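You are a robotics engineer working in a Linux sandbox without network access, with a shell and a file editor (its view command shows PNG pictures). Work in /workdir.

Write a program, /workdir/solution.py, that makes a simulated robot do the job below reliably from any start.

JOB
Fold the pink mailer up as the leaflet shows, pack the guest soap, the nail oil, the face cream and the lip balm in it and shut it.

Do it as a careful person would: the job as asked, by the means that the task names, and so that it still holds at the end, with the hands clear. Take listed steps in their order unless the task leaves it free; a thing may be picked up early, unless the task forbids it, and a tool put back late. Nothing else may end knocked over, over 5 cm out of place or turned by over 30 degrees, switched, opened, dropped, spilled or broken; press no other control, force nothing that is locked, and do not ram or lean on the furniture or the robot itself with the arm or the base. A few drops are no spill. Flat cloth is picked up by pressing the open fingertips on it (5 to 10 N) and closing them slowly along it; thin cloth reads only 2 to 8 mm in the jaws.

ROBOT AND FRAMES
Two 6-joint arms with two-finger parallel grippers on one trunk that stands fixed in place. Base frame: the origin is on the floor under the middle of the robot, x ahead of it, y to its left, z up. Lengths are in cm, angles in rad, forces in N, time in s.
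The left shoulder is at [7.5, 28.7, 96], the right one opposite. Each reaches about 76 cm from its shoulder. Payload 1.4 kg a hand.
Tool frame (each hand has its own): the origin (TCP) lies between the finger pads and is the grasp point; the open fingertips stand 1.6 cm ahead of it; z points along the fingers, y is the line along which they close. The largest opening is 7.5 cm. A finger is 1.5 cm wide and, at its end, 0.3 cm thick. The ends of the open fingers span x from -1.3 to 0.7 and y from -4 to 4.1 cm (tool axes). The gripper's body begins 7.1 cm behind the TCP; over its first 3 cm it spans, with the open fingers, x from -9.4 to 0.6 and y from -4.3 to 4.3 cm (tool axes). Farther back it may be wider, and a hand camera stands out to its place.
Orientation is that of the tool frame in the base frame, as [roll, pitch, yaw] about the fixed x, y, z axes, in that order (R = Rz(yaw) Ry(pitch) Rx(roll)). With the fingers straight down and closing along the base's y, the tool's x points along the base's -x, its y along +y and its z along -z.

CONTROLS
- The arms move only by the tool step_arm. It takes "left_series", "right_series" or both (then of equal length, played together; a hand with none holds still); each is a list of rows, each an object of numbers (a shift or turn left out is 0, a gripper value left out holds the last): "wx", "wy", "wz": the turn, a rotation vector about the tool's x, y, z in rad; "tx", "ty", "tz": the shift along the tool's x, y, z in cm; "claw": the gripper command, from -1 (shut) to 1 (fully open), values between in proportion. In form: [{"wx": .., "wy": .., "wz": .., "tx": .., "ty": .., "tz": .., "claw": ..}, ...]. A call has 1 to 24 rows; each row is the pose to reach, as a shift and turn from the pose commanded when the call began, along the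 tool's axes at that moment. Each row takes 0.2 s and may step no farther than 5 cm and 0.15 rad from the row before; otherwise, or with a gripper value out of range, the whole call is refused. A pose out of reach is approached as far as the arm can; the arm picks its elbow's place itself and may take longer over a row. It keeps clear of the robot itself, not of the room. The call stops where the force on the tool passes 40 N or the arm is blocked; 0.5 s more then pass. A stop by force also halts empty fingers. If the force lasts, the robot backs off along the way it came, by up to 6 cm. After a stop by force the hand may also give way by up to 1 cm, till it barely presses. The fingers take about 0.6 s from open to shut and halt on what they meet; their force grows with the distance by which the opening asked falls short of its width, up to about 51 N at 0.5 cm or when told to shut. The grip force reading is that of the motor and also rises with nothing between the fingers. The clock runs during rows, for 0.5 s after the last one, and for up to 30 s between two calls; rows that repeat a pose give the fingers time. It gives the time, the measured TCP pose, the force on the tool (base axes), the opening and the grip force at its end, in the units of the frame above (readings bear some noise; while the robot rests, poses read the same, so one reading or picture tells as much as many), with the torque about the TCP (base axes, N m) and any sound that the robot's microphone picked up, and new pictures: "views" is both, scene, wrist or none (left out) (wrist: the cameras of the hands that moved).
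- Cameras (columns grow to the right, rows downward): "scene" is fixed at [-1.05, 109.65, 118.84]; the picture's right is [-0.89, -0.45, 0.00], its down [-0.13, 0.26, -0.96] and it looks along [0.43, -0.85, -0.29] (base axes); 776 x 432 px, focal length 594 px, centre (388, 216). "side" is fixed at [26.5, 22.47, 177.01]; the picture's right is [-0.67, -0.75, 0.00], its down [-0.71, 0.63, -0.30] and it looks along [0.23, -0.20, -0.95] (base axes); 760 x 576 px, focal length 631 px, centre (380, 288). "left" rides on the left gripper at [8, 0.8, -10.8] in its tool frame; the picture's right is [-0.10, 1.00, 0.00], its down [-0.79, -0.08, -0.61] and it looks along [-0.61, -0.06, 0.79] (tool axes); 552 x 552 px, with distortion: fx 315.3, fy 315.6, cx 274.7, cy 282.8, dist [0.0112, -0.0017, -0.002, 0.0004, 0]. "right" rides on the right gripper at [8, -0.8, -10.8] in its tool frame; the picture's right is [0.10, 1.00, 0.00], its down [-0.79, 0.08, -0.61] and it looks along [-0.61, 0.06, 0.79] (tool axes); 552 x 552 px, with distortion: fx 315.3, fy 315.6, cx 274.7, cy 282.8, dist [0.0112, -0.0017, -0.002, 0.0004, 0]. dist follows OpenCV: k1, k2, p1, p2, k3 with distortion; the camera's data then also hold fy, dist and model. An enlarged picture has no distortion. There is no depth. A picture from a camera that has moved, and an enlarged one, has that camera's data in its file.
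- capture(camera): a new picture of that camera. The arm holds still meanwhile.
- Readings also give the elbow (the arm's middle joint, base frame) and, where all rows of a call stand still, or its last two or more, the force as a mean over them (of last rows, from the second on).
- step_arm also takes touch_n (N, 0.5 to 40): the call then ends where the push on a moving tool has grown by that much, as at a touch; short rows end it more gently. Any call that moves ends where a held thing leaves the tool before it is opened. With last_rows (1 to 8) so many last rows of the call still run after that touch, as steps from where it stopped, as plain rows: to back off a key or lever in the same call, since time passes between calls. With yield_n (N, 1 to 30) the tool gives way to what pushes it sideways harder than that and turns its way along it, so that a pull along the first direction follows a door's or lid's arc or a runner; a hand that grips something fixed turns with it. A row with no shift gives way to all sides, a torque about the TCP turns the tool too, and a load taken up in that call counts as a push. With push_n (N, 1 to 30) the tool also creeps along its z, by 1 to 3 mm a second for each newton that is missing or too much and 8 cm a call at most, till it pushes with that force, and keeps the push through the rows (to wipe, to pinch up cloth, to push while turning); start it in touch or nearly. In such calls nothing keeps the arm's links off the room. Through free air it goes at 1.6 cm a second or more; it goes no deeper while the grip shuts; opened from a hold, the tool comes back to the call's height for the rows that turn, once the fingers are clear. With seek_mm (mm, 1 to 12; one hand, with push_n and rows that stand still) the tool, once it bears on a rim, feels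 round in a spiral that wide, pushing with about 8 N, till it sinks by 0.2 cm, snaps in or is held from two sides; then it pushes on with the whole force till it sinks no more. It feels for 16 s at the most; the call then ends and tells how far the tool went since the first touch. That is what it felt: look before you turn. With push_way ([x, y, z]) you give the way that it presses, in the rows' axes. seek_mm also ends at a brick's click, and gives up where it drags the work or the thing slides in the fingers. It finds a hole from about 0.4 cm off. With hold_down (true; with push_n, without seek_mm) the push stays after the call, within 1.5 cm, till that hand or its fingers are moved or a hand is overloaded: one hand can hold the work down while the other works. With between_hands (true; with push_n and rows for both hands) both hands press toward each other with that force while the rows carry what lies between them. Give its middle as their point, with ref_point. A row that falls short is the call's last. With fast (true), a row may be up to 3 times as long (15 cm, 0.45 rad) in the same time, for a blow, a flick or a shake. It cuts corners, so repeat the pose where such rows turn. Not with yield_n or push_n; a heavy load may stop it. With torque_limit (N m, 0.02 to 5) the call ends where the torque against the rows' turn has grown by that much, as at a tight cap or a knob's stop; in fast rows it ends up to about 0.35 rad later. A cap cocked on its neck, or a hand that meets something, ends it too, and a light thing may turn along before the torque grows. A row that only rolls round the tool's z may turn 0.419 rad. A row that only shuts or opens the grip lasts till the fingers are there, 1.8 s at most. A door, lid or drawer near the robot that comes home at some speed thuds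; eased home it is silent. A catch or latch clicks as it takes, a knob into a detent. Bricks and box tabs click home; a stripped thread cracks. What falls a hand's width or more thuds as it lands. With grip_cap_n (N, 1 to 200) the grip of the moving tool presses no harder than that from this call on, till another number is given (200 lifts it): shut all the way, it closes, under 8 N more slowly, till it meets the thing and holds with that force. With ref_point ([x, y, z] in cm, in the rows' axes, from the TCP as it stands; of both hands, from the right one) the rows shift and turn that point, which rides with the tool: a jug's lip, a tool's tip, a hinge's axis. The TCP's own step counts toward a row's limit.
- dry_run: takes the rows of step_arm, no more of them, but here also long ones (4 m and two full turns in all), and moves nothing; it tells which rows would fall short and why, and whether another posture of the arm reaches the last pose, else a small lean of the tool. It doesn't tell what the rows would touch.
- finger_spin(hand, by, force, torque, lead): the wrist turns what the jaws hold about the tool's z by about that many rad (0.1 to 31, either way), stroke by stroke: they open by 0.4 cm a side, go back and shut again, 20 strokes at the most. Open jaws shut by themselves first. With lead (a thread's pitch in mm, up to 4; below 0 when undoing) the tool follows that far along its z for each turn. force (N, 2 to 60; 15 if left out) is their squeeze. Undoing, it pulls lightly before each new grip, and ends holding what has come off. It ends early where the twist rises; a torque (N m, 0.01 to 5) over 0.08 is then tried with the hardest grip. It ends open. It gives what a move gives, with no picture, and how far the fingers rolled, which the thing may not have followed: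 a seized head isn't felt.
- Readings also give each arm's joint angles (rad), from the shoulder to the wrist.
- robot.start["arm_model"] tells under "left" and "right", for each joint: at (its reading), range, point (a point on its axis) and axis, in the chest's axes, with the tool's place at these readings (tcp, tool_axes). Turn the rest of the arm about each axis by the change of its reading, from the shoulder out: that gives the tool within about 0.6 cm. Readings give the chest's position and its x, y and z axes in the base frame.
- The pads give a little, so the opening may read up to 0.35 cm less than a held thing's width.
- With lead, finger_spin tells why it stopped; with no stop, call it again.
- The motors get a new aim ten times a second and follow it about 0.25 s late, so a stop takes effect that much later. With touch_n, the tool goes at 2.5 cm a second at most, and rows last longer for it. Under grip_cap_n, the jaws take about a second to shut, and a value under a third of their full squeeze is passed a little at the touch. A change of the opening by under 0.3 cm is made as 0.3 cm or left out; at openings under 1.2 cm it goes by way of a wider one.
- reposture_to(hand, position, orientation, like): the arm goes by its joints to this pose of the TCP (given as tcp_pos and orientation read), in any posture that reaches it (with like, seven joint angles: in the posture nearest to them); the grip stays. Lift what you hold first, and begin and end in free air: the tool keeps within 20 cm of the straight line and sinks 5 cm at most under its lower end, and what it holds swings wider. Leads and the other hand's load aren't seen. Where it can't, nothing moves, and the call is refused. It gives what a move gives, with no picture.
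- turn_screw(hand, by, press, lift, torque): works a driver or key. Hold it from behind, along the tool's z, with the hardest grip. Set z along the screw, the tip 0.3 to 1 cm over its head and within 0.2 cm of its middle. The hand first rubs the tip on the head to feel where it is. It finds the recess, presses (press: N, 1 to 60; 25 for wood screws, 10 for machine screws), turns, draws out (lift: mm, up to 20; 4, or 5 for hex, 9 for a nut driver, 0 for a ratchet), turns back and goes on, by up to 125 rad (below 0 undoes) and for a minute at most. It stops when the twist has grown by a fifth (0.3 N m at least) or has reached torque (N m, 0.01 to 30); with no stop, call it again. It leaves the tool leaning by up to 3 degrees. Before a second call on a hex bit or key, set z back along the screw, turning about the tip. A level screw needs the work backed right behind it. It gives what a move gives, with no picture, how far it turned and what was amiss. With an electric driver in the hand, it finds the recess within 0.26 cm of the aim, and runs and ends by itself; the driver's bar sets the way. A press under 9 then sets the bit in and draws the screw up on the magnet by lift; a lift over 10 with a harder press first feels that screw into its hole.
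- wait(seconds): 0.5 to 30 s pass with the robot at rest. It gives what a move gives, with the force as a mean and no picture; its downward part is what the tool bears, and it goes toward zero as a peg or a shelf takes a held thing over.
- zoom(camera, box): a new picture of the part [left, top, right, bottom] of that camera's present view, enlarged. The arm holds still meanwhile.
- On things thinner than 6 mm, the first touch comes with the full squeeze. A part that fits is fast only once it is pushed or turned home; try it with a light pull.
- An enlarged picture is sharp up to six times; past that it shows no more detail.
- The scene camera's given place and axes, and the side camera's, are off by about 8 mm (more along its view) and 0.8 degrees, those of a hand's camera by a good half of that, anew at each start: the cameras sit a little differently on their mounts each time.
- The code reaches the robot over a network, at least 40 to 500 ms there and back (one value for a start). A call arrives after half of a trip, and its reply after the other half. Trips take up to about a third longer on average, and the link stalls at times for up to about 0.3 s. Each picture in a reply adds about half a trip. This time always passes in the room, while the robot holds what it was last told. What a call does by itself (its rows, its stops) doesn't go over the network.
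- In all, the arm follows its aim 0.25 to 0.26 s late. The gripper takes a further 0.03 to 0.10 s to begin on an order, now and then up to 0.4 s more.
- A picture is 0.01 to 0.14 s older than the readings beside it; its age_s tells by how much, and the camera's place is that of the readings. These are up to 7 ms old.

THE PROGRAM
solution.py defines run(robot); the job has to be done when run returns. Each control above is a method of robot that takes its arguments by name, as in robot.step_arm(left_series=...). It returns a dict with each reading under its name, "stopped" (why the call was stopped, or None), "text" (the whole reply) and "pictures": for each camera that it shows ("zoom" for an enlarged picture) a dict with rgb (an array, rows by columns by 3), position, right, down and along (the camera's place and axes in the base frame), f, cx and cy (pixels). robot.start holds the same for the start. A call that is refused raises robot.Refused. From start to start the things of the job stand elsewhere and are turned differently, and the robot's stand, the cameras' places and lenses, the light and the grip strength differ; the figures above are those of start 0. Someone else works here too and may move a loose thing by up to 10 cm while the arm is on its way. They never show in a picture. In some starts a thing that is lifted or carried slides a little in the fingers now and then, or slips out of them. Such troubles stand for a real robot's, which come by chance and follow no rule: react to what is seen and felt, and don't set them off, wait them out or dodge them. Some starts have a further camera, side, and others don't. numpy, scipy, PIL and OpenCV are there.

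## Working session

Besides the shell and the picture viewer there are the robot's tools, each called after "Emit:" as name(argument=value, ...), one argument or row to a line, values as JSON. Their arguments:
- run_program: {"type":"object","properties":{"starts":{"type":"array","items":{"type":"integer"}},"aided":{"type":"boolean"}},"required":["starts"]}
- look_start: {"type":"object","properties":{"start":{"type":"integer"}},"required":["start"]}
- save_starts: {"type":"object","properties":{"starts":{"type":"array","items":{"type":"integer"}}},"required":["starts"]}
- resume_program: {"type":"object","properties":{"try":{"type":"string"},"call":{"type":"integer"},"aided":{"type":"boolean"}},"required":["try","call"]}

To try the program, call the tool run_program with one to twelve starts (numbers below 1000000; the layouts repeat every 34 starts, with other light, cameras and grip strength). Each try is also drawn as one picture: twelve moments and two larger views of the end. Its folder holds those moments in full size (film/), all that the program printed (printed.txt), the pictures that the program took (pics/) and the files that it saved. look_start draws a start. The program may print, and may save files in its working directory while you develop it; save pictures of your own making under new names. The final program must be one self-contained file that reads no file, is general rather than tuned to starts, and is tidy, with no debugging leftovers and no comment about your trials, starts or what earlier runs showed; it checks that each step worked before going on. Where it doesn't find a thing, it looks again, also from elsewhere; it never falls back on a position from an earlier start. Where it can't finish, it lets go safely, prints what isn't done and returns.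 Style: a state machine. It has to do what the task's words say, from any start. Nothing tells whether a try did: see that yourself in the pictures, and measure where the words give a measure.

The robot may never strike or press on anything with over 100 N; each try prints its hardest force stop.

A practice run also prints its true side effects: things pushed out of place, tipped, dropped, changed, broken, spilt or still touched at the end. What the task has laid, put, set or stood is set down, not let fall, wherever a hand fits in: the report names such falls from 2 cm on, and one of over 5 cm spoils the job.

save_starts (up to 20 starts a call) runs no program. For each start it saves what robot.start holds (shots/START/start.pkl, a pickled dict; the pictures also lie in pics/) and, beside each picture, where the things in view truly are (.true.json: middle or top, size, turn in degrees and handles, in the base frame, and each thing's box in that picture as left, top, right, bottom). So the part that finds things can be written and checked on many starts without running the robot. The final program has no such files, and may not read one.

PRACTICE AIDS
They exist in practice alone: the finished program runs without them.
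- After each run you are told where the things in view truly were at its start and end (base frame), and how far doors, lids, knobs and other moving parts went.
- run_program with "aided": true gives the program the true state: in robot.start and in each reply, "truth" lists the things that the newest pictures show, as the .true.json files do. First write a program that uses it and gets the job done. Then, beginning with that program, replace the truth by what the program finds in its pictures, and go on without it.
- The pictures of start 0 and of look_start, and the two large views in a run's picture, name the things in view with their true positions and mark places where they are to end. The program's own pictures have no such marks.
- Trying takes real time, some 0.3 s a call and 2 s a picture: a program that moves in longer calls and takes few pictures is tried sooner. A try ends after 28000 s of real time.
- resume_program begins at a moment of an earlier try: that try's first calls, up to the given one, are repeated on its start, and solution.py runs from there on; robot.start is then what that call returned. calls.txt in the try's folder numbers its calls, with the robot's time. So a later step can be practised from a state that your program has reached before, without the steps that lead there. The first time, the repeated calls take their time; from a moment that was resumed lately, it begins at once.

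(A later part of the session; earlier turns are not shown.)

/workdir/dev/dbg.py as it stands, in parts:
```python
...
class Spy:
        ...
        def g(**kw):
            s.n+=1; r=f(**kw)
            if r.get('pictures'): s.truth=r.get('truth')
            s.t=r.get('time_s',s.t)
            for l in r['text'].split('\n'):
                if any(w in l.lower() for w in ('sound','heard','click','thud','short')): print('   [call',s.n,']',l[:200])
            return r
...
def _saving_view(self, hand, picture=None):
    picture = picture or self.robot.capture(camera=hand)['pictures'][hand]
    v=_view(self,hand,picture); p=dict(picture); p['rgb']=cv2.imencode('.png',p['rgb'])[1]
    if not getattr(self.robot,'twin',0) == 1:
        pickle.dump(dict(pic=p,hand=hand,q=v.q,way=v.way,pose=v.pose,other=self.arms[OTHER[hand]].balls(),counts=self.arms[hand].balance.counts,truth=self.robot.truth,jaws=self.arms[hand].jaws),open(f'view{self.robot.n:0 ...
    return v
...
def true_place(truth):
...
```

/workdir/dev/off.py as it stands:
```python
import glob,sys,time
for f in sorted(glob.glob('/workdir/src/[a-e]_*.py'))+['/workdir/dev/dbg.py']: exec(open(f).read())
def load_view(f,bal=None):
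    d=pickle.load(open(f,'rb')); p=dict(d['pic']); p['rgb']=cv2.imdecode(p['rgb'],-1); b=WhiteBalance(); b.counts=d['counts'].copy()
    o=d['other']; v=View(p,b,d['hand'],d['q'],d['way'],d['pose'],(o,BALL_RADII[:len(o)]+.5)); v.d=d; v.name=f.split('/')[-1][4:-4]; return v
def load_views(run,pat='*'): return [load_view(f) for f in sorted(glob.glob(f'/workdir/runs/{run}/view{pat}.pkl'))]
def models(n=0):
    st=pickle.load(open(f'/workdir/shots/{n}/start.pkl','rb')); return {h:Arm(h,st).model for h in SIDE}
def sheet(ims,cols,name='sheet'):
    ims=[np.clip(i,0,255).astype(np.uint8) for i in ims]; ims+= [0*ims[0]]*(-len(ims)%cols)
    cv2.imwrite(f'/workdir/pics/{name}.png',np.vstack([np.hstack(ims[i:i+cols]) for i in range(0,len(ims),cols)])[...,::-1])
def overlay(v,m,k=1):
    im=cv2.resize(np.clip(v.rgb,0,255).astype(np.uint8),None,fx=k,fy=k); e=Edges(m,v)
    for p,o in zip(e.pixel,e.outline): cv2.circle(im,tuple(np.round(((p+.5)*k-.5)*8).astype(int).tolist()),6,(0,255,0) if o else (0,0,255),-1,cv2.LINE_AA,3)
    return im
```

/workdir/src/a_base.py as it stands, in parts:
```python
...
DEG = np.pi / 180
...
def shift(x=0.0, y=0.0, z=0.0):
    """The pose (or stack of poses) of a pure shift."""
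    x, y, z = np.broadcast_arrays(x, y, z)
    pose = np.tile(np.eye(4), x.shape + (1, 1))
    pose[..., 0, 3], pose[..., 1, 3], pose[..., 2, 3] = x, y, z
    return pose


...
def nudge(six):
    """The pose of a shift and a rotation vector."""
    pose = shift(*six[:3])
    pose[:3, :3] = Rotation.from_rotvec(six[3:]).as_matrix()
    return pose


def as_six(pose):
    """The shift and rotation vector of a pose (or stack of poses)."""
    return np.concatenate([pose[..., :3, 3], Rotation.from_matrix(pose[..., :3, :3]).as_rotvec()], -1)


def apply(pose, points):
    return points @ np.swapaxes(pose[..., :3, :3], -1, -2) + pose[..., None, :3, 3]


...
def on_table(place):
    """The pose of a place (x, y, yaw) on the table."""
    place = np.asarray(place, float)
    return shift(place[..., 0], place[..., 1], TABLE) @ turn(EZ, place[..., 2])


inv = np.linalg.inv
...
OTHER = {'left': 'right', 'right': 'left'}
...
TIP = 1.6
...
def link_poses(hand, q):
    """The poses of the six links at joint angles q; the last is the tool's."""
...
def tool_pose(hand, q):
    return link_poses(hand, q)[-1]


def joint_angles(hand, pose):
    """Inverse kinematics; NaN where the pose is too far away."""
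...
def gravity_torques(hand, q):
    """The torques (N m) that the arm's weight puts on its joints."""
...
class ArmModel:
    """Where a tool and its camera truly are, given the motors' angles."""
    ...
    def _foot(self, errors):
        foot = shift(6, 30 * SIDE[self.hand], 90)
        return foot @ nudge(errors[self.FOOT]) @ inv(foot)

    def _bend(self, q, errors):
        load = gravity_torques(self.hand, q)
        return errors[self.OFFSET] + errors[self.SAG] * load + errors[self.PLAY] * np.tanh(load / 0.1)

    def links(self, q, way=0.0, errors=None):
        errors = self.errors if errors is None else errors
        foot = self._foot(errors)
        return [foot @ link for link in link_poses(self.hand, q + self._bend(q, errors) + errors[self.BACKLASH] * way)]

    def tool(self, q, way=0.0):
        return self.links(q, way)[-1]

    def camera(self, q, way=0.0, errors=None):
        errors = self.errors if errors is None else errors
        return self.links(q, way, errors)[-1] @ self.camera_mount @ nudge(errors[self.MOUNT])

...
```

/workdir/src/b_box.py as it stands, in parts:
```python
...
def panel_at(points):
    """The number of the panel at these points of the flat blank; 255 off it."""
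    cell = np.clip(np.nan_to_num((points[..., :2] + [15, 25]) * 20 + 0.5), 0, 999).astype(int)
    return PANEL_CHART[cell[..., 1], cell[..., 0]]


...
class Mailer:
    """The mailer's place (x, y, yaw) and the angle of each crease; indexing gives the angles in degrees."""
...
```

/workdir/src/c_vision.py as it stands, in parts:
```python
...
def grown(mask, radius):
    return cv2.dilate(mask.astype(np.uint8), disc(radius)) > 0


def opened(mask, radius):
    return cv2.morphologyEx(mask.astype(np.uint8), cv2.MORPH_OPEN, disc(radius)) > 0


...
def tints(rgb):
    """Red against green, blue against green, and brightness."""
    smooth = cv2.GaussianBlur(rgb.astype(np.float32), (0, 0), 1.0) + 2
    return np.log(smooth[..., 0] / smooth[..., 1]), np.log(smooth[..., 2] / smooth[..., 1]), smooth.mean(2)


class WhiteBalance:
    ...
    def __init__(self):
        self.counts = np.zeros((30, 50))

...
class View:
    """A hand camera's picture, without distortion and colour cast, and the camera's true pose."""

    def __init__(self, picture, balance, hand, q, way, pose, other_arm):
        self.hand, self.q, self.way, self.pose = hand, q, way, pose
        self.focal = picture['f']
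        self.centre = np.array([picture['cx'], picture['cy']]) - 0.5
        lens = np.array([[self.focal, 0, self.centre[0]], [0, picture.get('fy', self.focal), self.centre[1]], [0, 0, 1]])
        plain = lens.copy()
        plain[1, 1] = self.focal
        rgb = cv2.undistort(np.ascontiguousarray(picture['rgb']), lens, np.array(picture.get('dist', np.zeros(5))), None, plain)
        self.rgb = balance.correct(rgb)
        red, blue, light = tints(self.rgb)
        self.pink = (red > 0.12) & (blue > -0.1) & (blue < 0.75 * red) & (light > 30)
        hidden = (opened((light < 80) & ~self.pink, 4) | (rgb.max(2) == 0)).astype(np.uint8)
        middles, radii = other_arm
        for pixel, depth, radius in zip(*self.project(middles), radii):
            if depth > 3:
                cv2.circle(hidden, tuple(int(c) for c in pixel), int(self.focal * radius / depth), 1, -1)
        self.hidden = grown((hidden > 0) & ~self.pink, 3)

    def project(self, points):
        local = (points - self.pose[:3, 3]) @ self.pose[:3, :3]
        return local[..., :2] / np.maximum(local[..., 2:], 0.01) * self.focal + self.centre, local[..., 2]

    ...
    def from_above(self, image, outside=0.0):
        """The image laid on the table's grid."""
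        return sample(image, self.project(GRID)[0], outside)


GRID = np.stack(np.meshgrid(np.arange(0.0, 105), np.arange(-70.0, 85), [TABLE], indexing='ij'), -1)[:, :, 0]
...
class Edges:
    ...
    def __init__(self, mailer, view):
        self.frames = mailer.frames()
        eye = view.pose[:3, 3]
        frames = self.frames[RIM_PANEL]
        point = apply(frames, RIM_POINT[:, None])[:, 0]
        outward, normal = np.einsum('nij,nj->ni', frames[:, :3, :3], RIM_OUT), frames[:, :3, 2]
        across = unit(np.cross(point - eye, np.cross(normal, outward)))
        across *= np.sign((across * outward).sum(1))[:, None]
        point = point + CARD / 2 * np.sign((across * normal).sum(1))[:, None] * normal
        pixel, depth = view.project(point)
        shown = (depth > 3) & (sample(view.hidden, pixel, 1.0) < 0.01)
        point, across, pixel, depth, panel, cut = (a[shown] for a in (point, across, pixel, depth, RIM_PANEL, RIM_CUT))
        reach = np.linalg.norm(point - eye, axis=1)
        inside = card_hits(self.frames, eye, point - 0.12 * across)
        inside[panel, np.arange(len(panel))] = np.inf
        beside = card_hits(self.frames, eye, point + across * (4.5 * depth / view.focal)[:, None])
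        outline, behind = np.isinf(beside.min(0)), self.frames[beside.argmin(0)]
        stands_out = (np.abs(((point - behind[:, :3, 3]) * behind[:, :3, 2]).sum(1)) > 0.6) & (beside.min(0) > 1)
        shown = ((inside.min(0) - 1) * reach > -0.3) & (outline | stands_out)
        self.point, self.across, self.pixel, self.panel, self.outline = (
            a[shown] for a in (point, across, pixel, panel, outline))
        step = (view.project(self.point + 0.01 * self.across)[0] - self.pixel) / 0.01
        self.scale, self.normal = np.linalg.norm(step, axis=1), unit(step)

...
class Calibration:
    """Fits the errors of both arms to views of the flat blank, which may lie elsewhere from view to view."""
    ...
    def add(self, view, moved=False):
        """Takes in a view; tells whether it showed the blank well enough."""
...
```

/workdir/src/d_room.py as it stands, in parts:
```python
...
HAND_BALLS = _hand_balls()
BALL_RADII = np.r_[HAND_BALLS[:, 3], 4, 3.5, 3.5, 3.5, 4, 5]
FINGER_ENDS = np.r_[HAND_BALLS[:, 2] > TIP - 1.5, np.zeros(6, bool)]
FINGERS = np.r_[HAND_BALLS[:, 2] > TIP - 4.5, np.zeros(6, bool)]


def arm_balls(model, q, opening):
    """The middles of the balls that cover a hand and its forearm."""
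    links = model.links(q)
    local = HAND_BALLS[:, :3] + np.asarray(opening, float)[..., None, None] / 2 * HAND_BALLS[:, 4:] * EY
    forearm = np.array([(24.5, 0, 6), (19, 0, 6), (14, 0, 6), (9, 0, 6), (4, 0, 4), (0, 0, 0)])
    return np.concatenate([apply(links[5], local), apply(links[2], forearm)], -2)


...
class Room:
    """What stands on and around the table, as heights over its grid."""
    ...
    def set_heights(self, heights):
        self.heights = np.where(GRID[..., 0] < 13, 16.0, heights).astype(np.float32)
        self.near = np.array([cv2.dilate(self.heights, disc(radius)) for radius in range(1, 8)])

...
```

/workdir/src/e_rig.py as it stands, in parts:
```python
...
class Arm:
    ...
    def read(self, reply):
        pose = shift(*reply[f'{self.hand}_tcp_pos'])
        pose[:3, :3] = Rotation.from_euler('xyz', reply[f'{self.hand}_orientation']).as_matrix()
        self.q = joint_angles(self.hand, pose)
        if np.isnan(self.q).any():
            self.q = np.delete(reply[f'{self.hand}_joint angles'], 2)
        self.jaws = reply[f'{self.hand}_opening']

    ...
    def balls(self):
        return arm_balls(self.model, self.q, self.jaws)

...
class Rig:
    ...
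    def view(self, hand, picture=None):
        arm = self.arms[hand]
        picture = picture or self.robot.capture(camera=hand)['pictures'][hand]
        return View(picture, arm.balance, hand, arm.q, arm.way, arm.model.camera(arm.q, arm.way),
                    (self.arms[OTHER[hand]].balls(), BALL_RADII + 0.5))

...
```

View /workdir/pics/sheet.png

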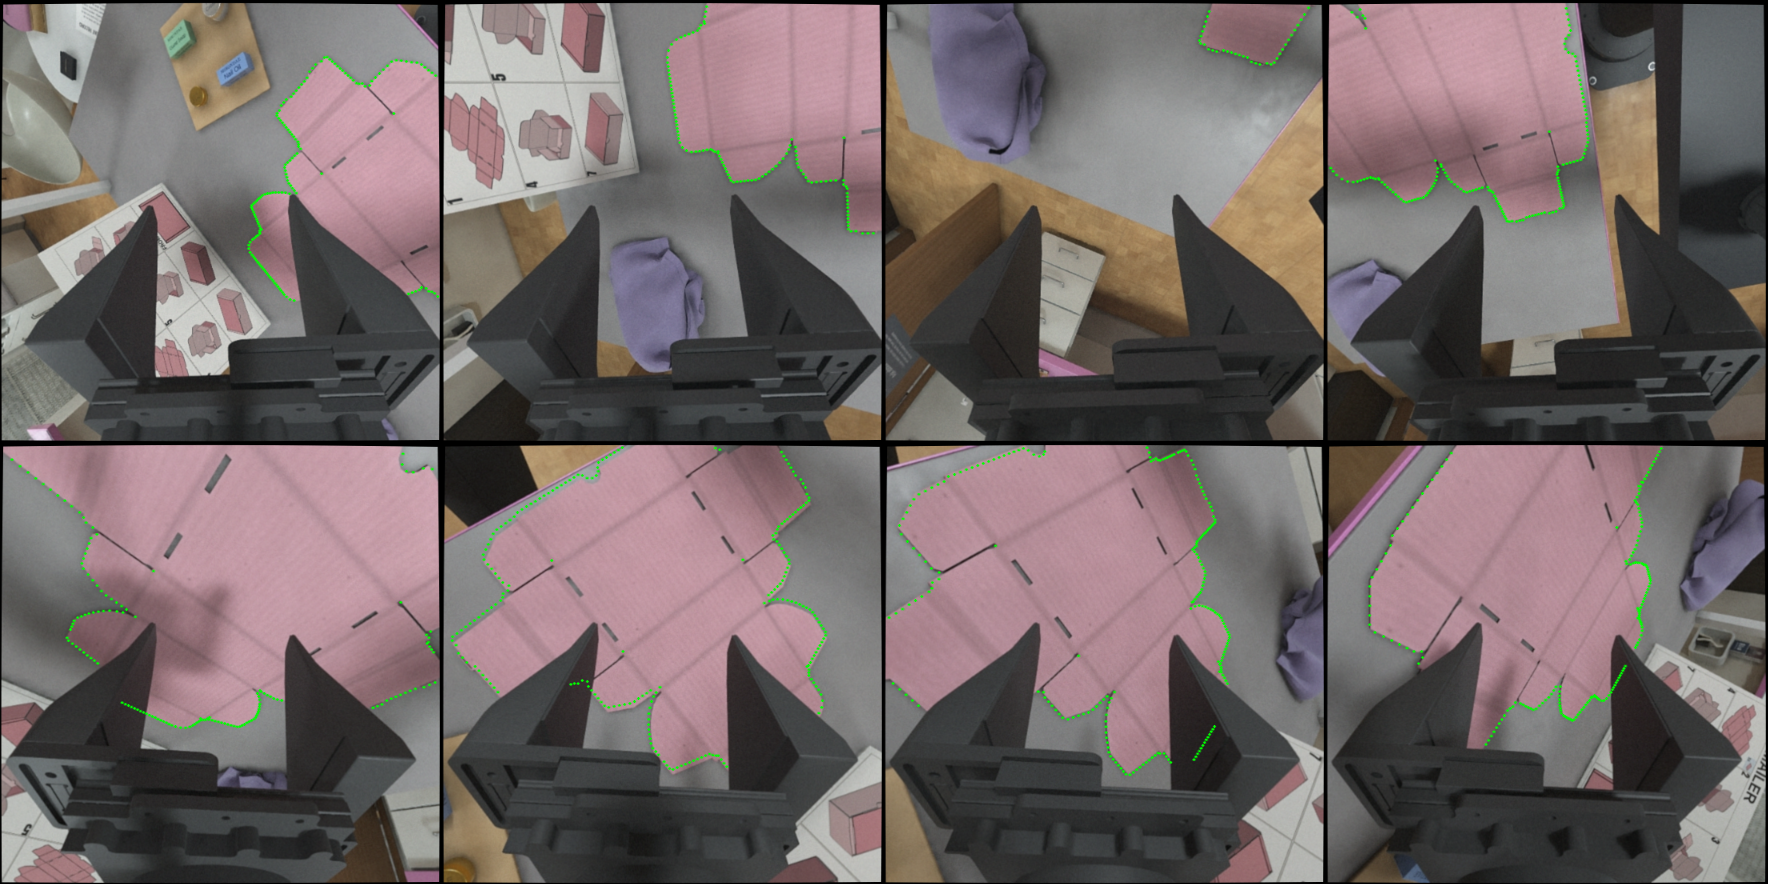

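```bash
cd /workdir; cat > /tmp/prep.py <<'EOF'
exec(open('/workdir/dev/off.py').read())
D={}
for n in (4,5,12,15,18,20):
    V=load_views(f'012_start{n}'); M=models(n); cal=Calibration(M); B=on_table(true_place(V[0].d['truth']))
    for v in V[:23]:
        v.pose=M[v.hand].camera(v.q,v.way); cal.add(v)
    for v,P,W in zip(cal.views,cal.poses,cal.weights):
        if not v.name.startswith('000'): D.setdefault((n,v.hand),[]).append((v.q,v.way,B@P,W))
old=pickle.load(open('/workdir/dev/pnp.pkl','rb'))
for (n,h),S in old.items():
    for s in S:
        if s['med']>.3: continue
        T=shift(*s['r'][h+'_tcp_pos']); T[:3,:3]=Rotation.from_euler('xyz',s['r'][h+'_orientation']).as_matrix(); C=shift(*s['cmd'][0]); C[:3,:3]=s['cmd'][1]
        P=shift(*s['pos']); P[:3,:3]=s['Rc']; A=np.kron(np.eye(2),s['Rc'])
        W=inv(np.linalg.cholesky(9*inv(A.T@s['H']@A)+np.diag([0.03]*3+[0.1*DEG]*3)**2))
        D[n,h].append((joint_angles(h,T),np.sign(joint_angles(h,C)-s['prev']),P,W))
pickle.dump({k:[np.array(a) for a in zip(*v)] for k,v in D.items()},open('/workdir/dev/caldata.pkl','wb'))
EOF
python3 /tmp/prep.py
cat > /tmp/t.py <<'EOF'
exec(open('/workdir/dev/off.py').read())
D=pickle.load(open('/workdir/dev/caldata.pkl','rb')); M=models()
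import matplotlib; matplotlib.use('Agg'); import matplotlib.pyplot as plt
fig,ax=plt.subplots(3,6,figsize=(18,8))
for c,k in enumerate([k for k in D if len(D[k][0])>20]):
    q,way,P,W=D[k]; m=M[k[1]]; n=len(q)
    def f(x):
        e=ArmModel.USUAL+ArmModel.SPREAD*x[:36]; e[[9,10,15,16]]=0; d=np.zeros((n,6)); d[:,3:]=x[36:].reshape(n,3)*.5*DEG
        return np.r_[np.einsum('nij,nj->ni',W,as_six(inv(P)@m.camera(q+d,way,e))).ravel(),x]
    x=np.zeros(36+3*n)
    for i in range(3):
        r=f(x); J=np.array([f(x+s)-r for s in 1e-5*np.eye(len(x))]).T/1e-5; x-=np.linalg.lstsq(J,r,rcond=None)[0]
    d=x[36:].reshape(n,3)*.5; g=gravity_torques(k[1],q); T=tool_pose(k[1],q); g[:,5]=T[:,2,1]
    for j in range(3): ax[j,c].scatter(g[:,3+j],d[:,j],c=way[:,3+j],cmap='bwr'); ax[j,c].set_title(f'{k} J{4+j}')
plt.tight_layout(); plt.savefig('/workdir/pics/sheet.png',dpi=80)
EOF
python3 /tmp/t.py
```

```text
Traceback (most recent call last):
  File "/tmp/t.py", line 3, in <module>
    import matplotlib; matplotlib.use('Agg'); import matplotlib.pyplot as plt
    ^^^^^^^^^^^^^^^^^
ModuleNotFoundError: No module named 'matplotlib'
```

View /workdir/pics/sheet.png

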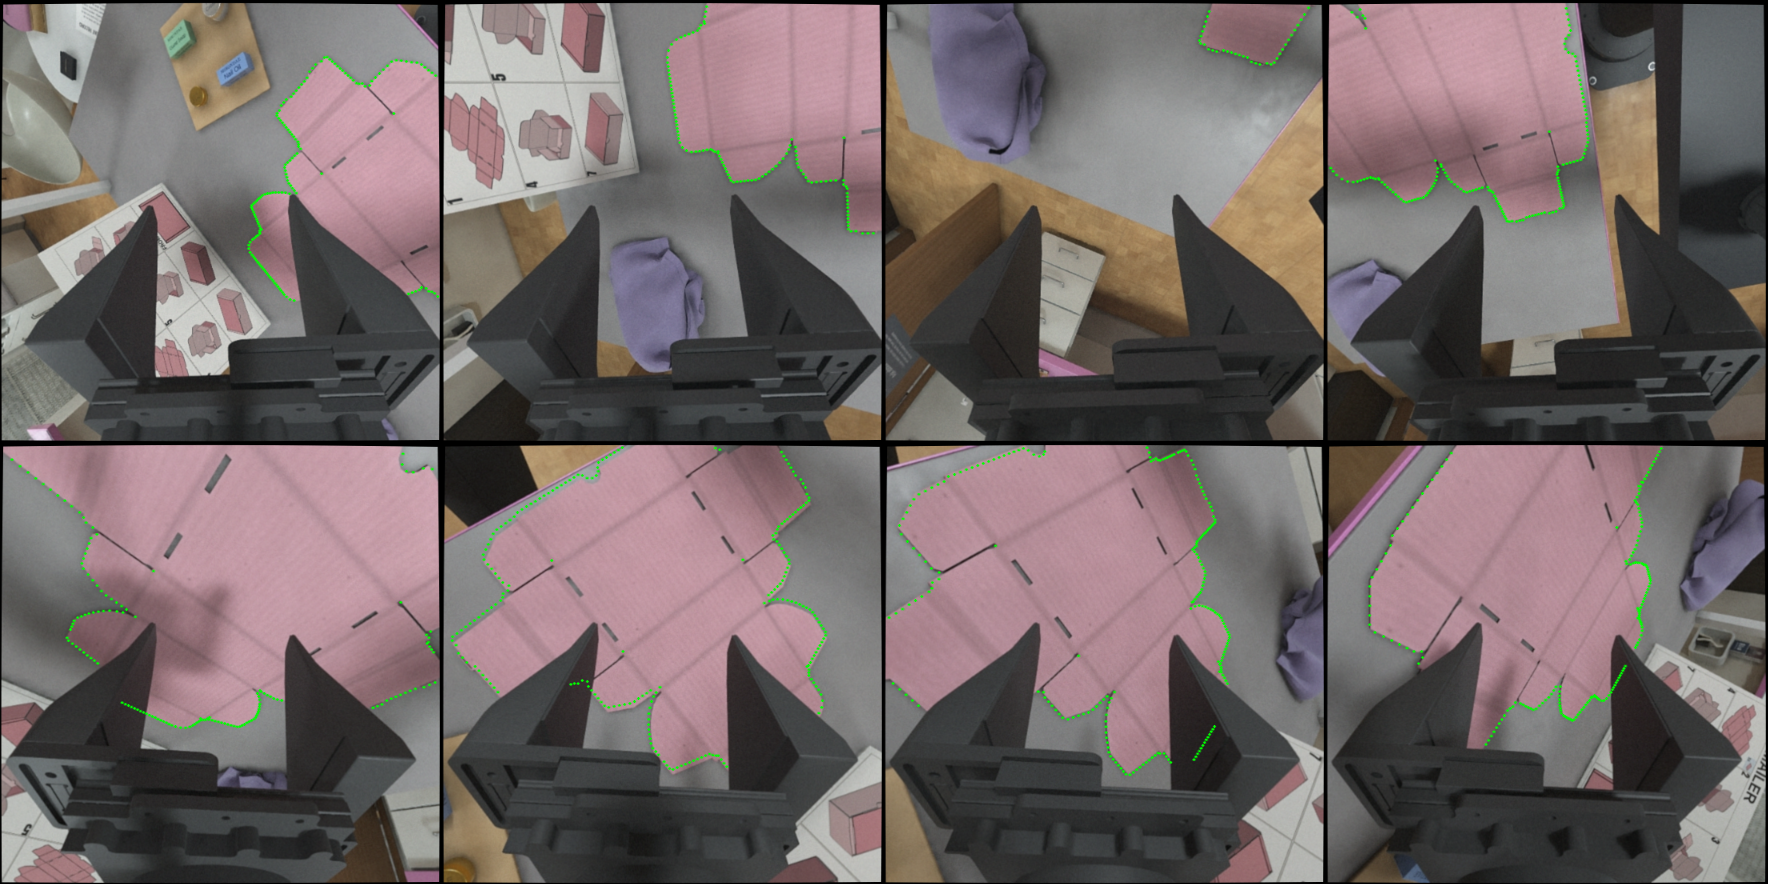

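```bash
cd /workdir; cat > /tmp/t.py <<'EOF'
exec(open('/workdir/dev/off.py').read())
D=pickle.load(open('/workdir/dev/caldata.pkl','rb')); M=models()
def fit(k,ext):
    q,way,P,W=D[k]; m=M[k[1]]; n=len(q); g=gravity_torques(k[1],q); T=tool_pose(k[1],q); g[:,5]=T[:,2,1]*.3
    def f(x):
        e=ArmModel.USUAL+ArmModel.SPREAD*x[:36]; y=x[36:]; qt=q+m._bend(q,e)+e[m.BACKLASH]*way
        if 'gain' in ext: qt=qt+y[:6]*.01*(q-q.mean(0))
        if 'quad' in ext: qt=qt+y[6:12]*.01*(q-q.mean(0))**2
        if 'play' in ext: qt=qt+y[12:18]*.3*DEG*np.tanh(g/.03)+y[18:24]*.3*DEG*np.tanh(g/.3)+y[24:30]*.2*DEG*way
        L=link_poses(k[1],qt); T=L[-1]
        if 'link' in ext:
            for j in range(4,-1,-1): T=L[j]@nudge(y[30+6*j:36+6*j]*np.r_[[.3]*3,[.5*DEG]*3])@inv(L[j])@T
        C=m._foot(e)@T@m.camera_mount@nudge(e[m.MOUNT])
        return np.r_[np.einsum('nij,nj->ni',W,as_six(inv(P)@C)).ravel(),x]
    x=np.zeros(96)
    for i in range(3):
        r=f(x); J=np.array([f(x+s)-r for s in 1e-5*np.eye(len(x))]).T/1e-5; x-=np.linalg.lstsq(J,r,rcond=None)[0]
    r=f(x); return round((r**2).sum()),x,(r[:6*n].reshape(n,6)**2).sum(1)
for k in D: print(k,len(D[k][0]),[fit(k,e)[0] for e in ('','gain','gain quad','play','link','gain quad play link')])
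c,x,r=fit((15,'right'),'gain quad play link'); print(x[36:].reshape(-1,6).round(1).tolist(),r.round())
EOF
python3 /tmp/t.py
```

```text
(4, 'left') 35 [185, 172, 150, 181, 143, 130]
(4, 'right') 33 [118, 115, 109, 116, 108, 98]
(5, 'left') 12 [27, 26, 24, 26, 17, 14]
(5, 'right') 8 [34, 30, 26, 30, 26, 16]
(12, 'left') 35 [100, 90, 84, 95, 79, 71]
(12, 'right') 33 [98, 89, 86, 96, 85, 80]
(15, 'left') 35 [89, 85, 74, 86, 84, 71]
(15, 'right') 32 [662, 606, 552, 650, 385, 337]
(18, 'left') 11 [30, 25, 24, 25, 20, 16]
(18, 'right') 9 [307, 216, 134, 237, 201, 65]
(20, 'left') 11 [26, 21, 20, 22, 20, 14]
(20, 'right') 9 [55, 48, 44, 47, 39, 27]
[[-0.9, -0.4, 0.1, 0.1, 0.2, -0.0], [0.6, 1.4, 0.5, -0.5, 0.2, -0.1], [-0.0, 0.3, -0.2, -0.3, 0.2, -0.2], [0.0, 0.3, -0.2, 0.5, -0.6, 0.2], [-0.0, -0.0, 0.0, 0.2, 0.1, -0.0], [-0.7, -0.2, 0.2, 1.0, 0.4, 0.8], [0.9, -0.2, -1.3, -0.4, 0.4, -1.0], [0.0, -0.2, 0.8, 0.1, -0.3, 0.1], [0.1, -0.2, -0.3, -0.3, 0.3, -0.0], [0.1, -0.5, 0.1, -0.3, -0.5, -0.3]] [ 3. 33. 40.  4. 12.  8.  8. 24.  5.  4. 14.  3.  6.  6.  1.  6.  3.  4.  2. 11.  1.  7.  6.  4. 60.  7. 12.  5.  1.  1.  7.  1.]
```

```bash
cd /workdir; cat > /tmp/t.py <<'EOF'
exec(open('/workdir/dev/off.py').read())
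D=pickle.load(open('/workdir/dev/caldata.pkl','rb')); M=models()
for k in [(15,'right'),(18,'right'),(4,'left')]:
    q,way,P,W=D[k]; m=M[k[1]]; n=len(q); w=np.ones(n)
    def f(x):
        e=ArmModel.USUAL+ArmModel.SPREAD*x
        return np.r_[(np.einsum('nij,nj->ni',W,as_six(inv(P)@m.camera(q,way,e)))*w[:,None]).ravel(),x]
    x=np.zeros(36)
    for i in range(12):
        r=f(x); J=np.array([f(x+s)-r for s in 1e-5*np.eye(len(x))]).T/1e-5; x-=np.linalg.lstsq(J,r,rcond=None)[0]
        c=(f(x)[:6*n].reshape(n,6)**2).sum(1)/w**2; w=1/(1+(c/15)**2)**.5
    m.errors=ArmModel.USUAL+ArmModel.SPREAD*x; T0=tool_pose(k[1],q); Tm=m.tool(q,way); Tt=P@inv(m.camera_mount@nudge(m.errors[m.MOUNT]))
    print(k,m.errors[:6]/DEG,m.errors[24:27],m.errors[27:30]/DEG,'median',np.median(c))
    em=(Tm-T0)[:,:3,3]; et=(Tt-T0)[:,:3,3]; print(' all |e|',np.sort(np.linalg.norm(em,axis=1)).round(1))
    for i in np.argsort(-c)[:5]: print('  ',round(c[i]),em[i],et[i],np.linalg.norm([em[i],et[i]],axis=1),np.linalg.norm([as_six(inv(T0[i])@T[i])[3:]/DEG for T in (Tm,Tt)],axis=1),q[i],T0[i,:3,3])
EOF
python3 /tmp/t.py
```

```text
(15, 'right') [ 0.39  0.51 -0.46  4.45  2.71  2.57] [ 1.71  0.13 -0.45] [ 0.34 -0.68  0.22] median 2.423005951359661
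 all |e| [0.8 1.  1.  1.2 1.3 1.6 1.6 1.6 1.7 1.7 1.7 1.8 1.8 1.8 1.8 1.8 1.8 1.9 1.9 1.9 1.9 1.9 1.9 2.  2.  2.  2.1 2.1 2.1 2.1 2.3 2.4]
   503 [ 0.1  -0.47 -0.69] [-0.86 -0.3  -0.7 ] [0.84 1.15] [6.75 6.86] [0.4  1.16 0.75 1.21 0.98 0.37] [45.61 -1.59 83.62]
   305 [ 0.33 -0.34 -0.86] [-0.6  -0.2  -0.98] [0.98 1.16] [6.76 6.83] [0.41 1.1  0.72 1.43 0.87 0.99] [43.21  0.89 90.28]
   33 [ 0.87 -1.79 -0.37] [ 0.61 -1.74 -0.37] [2.02 1.88] [5.99 6.18] [ 1.03  1.1   0.6   1.33  1.57 -0.58] [33.59 11.06 86.24]
   8 [ 0.73 -1.61 -0.38] [ 0.68 -1.72 -0.43] [1.8 1.9] [5.35 5.46] [ 0.99  1.03  0.7   1.23  1.83 -0.47] [38.86  8.54 88.63]
   6 [ 0.78 -1.39 -0.44] [ 0.85 -1.34 -0.44] [1.65 1.65] [5.89 5.79] [0.84 0.77 1.06 1.29 1.52 0.74] [31.68  4.42 90.74]
(18, 'right') [ 0.45  0.07 -0.09  3.    2.69 -2.13] [ 1.36  0.45 -0.72] [ 0.34 -0.77  0.25] median 0.9477787212458011
 all |e| [1.3 1.3 1.5 1.8 2.  2.  2.1 2.1 2.3]
   761 [ 0.44 -0.3  -1.19] [-0.5  -1.18 -1.54] [1.31 2.  ] [4.2  4.23] [ 0.6   1.34  0.33  1.24  0.8  -1.1 ] [47.12  8.72 83.76]
   3 [ 1.1  -0.51 -0.55] [ 1.05 -0.46 -0.56] [1.33 1.28] [6.08 6.2 ] [ 1.38  0.91  1.41  0.26  2.28 -1.46] [29.86 20.11 85.19]
   2 [ 1.29 -1.03 -1.12] [ 1.34 -1.08 -1.12] [1.99 2.06] [5.59 5.58] [ 1.2   0.45  2.1  -0.2   1.85 -0.16] [27.19 10.62 83.42]
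   1 [ 0.57 -0.18 -1.66] [ 0.51 -0.18 -1.68] [1.77 1.76] [4.06 4.03] [0.67 1.01 1.12 0.63 0.75 1.14] [37.97 14.35 86.77]
   1 [ 1.16 -0.16 -1.65] [ 1.15 -0.14 -1.67] [2.03 2.04] [4.78 4.65] [ 0.95  0.7   2.48 -1.2   1.49 -1.81] [35.55  6.52 82.97]
(4, 'left') [-0.21  0.19  0.25  2.62 -0.56  1.8 ] [ 1.44 -0.02 -0.28] [ 0.01 -0.86  0.12] median 1.8153540683069762
 all |e| [0.3 0.3 0.3 0.3 0.4 0.4 0.4 0.4 0.5 0.5 0.5 0.5 0.6 0.6 0.6 0.6 0.7 0.8 0.8 0.8 0.9 1.  1.  1.1 1.1 1.2 1.3 1.3 1.4 1.4 1.4 1.5 1.5 1.6 1.7]
   54 [ 0.67  1.17 -0.85] [ 0.45  1.2  -0.96] [1.59 1.6 ] [2.85 2.69] [0.92 0.24 2.24 0.3  2.27 1.37] [33.38  6.46 84.25]
   43 [ 0.58 -0.01  0.09] [ 0.28 -0.13  0.05] [0.59 0.31] [4.02 4.08] [0.   1.14 0.83 1.4  1.03 0.94] [49.87 18.32 84.43]
   29 [ 0.    0.19 -0.17] [-0.15  0.23 -0.36] [0.25 0.45] [4.21 3.95] [ 0.09  1.04  0.84  1.43  1.07 -1.68] [51.78 21.71 83.63]
   10 [ 0.09  0.24 -0.11] [ 0.13  0.36 -0.11] [0.28 0.4 ] [3.84 3.81] [ 0.3   0.79  1.11  1.28  1.42 -0.1 ] [44.39 16.08 88.79]
   7 [ 0.2   0.39 -0.84] [ 0.14  0.51 -1.  ] [0.95 1.13] [2.89 2.98] [ 0.49  0.44  0.97  1.31  2.07 -1.28] [ 49.84  19.93 110.86]
```

```bash
cd /workdir
python3 - <<'EOF'
s=open('/workdir/src/d_room.py').read()
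s=s.replace('''BALL_RADII = np.r_[HAND_BALLS[:, 3], 4, 3.5, 3.5, 3.5, 4, 5]
FINGER_ENDS = np.r_[HAND_BALLS[:, 2] > TIP - 1.5, np.zeros(6, bool)]
FINGERS = np.r_[HAND_BALLS[:, 2] > TIP - 4.5, np.zeros(6, bool)]
''','''FOREARM_BALLS = np.array([(24.5, 0, 6, 4), (19, 0, 6, 3.5), (14, 0, 6, 3.5), (9, 0, 6, 3.5), (4, 0, 4, 4), (0, 0, 0, 5)])
UPPER_BALLS = np.array([(0, 0, 0, 6.5), (0, 0, 7, 5), (0, 0, 13, 4.5), (0, 0, 19, 4.5)])
BALL_RADII = np.r_[HAND_BALLS[:, 3], FOREARM_BALLS[:, 3], UPPER_BALLS[:, 3]]
BEHIND_TIP = np.r_[TIP - HAND_BALLS[:, 2], [30] * len(FOREARM_BALLS), [60] * len(UPPER_BALLS)]
''').replace('''    forearm = np.array([(24.5, 0, 6), (19, 0, 6), (14, 0, 6), (9, 0, 6), (4, 0, 4), (0, 0, 0)])
    return np.concatenate([apply(links[5], local), apply(links[2], forearm)], -2)''','''    return np.concatenate([apply(links[5], local), apply(links[2], FOREARM_BALLS[:, :3]),
                           apply(links[1], UPPER_BALLS[:, :3])], -2)''').replace('a hand and its forearm','an arm')
s+='''
    def survey(self, views, mailer):
        """Maps the bare table, its front edge and the board from views of the flat blank and its surroundings."""
        blank = panel_at(apply(inv(mailer.pose), GRID)) != 255
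        beside = grown(blank, 2) & ~blank
        table, wood = np.zeros((2, *blank.shape))
        for view in views:
            red, blue, light = tints(view.rgb)
            even = ndimage.gaussian_gradient_magnitude(np.log(light), 1.2) < 0.018
            patches, count = ndimage.label(opened((np.abs(red) < 0.09) & (np.abs(blue) < 0.11) & even & ~view.hidden, 2))
            pixels = view.project(GRID)[0]
            patches = ndimage.map_coordinates(patches, [pixels[..., 1], pixels[..., 0]], order=0)
            table += (patches > 0) & (np.bincount(patches[beside], minlength=count + 1) > 8)[patches]
            wood += view.from_above(view.wood)
        rows = np.flatnonzero((table > 0).any(0))
        ys, nearest = GRID[0, rows, 1], GRID[(table[:, rows] > 0).argmax(0), 0, 0]
        slopes, starts = np.meshgrid(np.arange(-0.35, 0.35, 0.005), np.arange(12, 45, 0.25))
        behind = nearest - starts[..., None] - slopes[..., None] * ys
        best = ((np.abs(behind) < 0.7).sum(-1) - (behind < -1).sum(-1)).argmax()
        self.depth = GRID[..., 0] - starts.flat[best] - slopes.flat[best] * GRID[..., 1] + 1.0
        self.free = ~grown(~grown((table > 0) | blank, 2), 2) & (self.depth > 0)
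        self.free |= grown(self.free, 2) & (self.depth > 0) & (self.depth < 3) & (wood < 0.5)
        low = self.free | (self.depth < 28) | grown(ndimage.binary_fill_holes(grown(opened(wood > 0.5, 1), 1)), 3)
        heights = np.minimum(3.5 + 2 * ndimage.distance_transform_edt(~low), 30)
        self.set_heights(np.where(self.depth < 0, -5, np.where(self.free, 0, heights)))
'''
open('/workdir/src/d_room.py','w').write(s)
s=open('/workdir/src/c_vision.py').read()
s=s.replace("def __init__(self, picture, balance, hand, q, way, pose, other_arm):","def __init__(self, picture, balance, hand, q, way, pose, robot_balls):")
s=s[:s.index("        self.pink = (red > 0.12)")]+'''        robot = np.zeros(light.shape, np.uint8)
        for pixel, depth, radius in zip(*self.project(robot_balls[:, :3]), robot_balls[:, 3]):
            if depth > 3:
                cv2.circle(robot, tuple(int(c) for c in pixel), int(self.focal * radius / depth), 1, -1)
        self.pink = (red > 0.12) & (blue > -0.1) & (blue < 0.75 * red) & (light > np.where(robot, 65, 30))
        self.wood = (red > 0.06) & (blue < -0.17) & (light > 60)
        self.hidden = grown((opened((light < 80) & ~self.pink, 4) | (rgb.max(2) == 0) | (robot > 0)) & ~self.pink, 3)

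'''+s[s.index("    def project(self, points):"):]
open('/workdir/src/c_vision.py','w').write(s)
s=open('/workdir/src/e_rig.py').read()
s=s.replace('''        return View(picture, arm.balance, hand, arm.q, arm.way, arm.model.camera(arm.q, arm.way),
                    (self.arms[OTHER[hand]].balls(), BALL_RADII + 0.5))''','''        balls = np.r_[np.c_[arm.balls(), BALL_RADII + 0.35][BEHIND_TIP < 10],
                      np.c_[self.arms[OTHER[hand]].balls(), BALL_RADII + 0.5]]
        return View(picture, arm.balance, hand, arm.q, arm.way, arm.model.camera(arm.q, arm.way), balls)''')
open('/workdir/src/e_rig.py','w').write(s)
s=open('/workdir/dev/off.py').read()
s=s.replace("o=d['other']; v=View(p,b,d['hand'],d['q'],d['way'],d['pose'],(o,BALL_RADII[:len(o)]+.5))","o=d['other']; own=d['own'] if 'own' in d else apply(d['pose']@inv(MODELS[d['hand']].camera(d['q'])),arm_balls(MODELS[d['hand']],d['q'],d['jaws']))\n    v=View(p,b,d['hand'],d['q'],d['way'],d['pose'],np.r_[np.c_[own,BALL_RADII+.35][BEHIND_TIP<10],np.c_[o,BALL_RADII[:len(o)]+.5]])")+"MODELS=models()\n"
open('/workdir/dev/off.py','w').write(s)
s=open('/workdir/dev/dbg.py').read()
s=s.replace("other=self.arms","own=self.arms[hand].balls(),other=self.arms")
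open('/workdir/dev/dbg.py','w').write(s)
EOF
cat > /tmp/t.py <<'EOF'
exec(open('/workdir/dev/off.py').read())
ims=[]; R={}
for n in (4,5,12,15,18,20):
    V=[v for v in load_views(f'012_start{n}') if v.hand=='left'][:13]; M=models(n); cal=Calibration(M)
    for v in V: cal.add(v)
    for v in V: v.pose=M[v.hand].camera(v.q,v.way)
    r=Room(); r.survey(V,Mailer(cal.places[0])); h=r.heights; R[n]=r.__dict__
    im=np.stack([np.where(h>0,100+5*h,0),r.free*160,(h<0)*150],-1); im[panel_at(apply(inv(on_table(cal.places[0])),GRID))!=255]=230,170,190
    ims.append(cv2.resize(im[::-1,::-1].astype(np.uint8),None,fx=3,fy=3,interpolation=0)); print(n,'edge',-r.depth[0,70],r.depth[0,70]-r.depth[0,71])
sheet(ims,3); pickle.dump(R,open('/workdir/dev/rooms.pkl','wb'))
EOF
python3 /tmp/t.py
```

```text
4 edge 26.5 0.06500000000000128
5 edge 28.0 -0.03500000000000014
12 edge 27.75 0.08999999999999986
15 edge 22.0 0.02499999999999858
18 edge 20.0 -0.03500000000000014
20 edge 28.0 -0.03999999999999915
```

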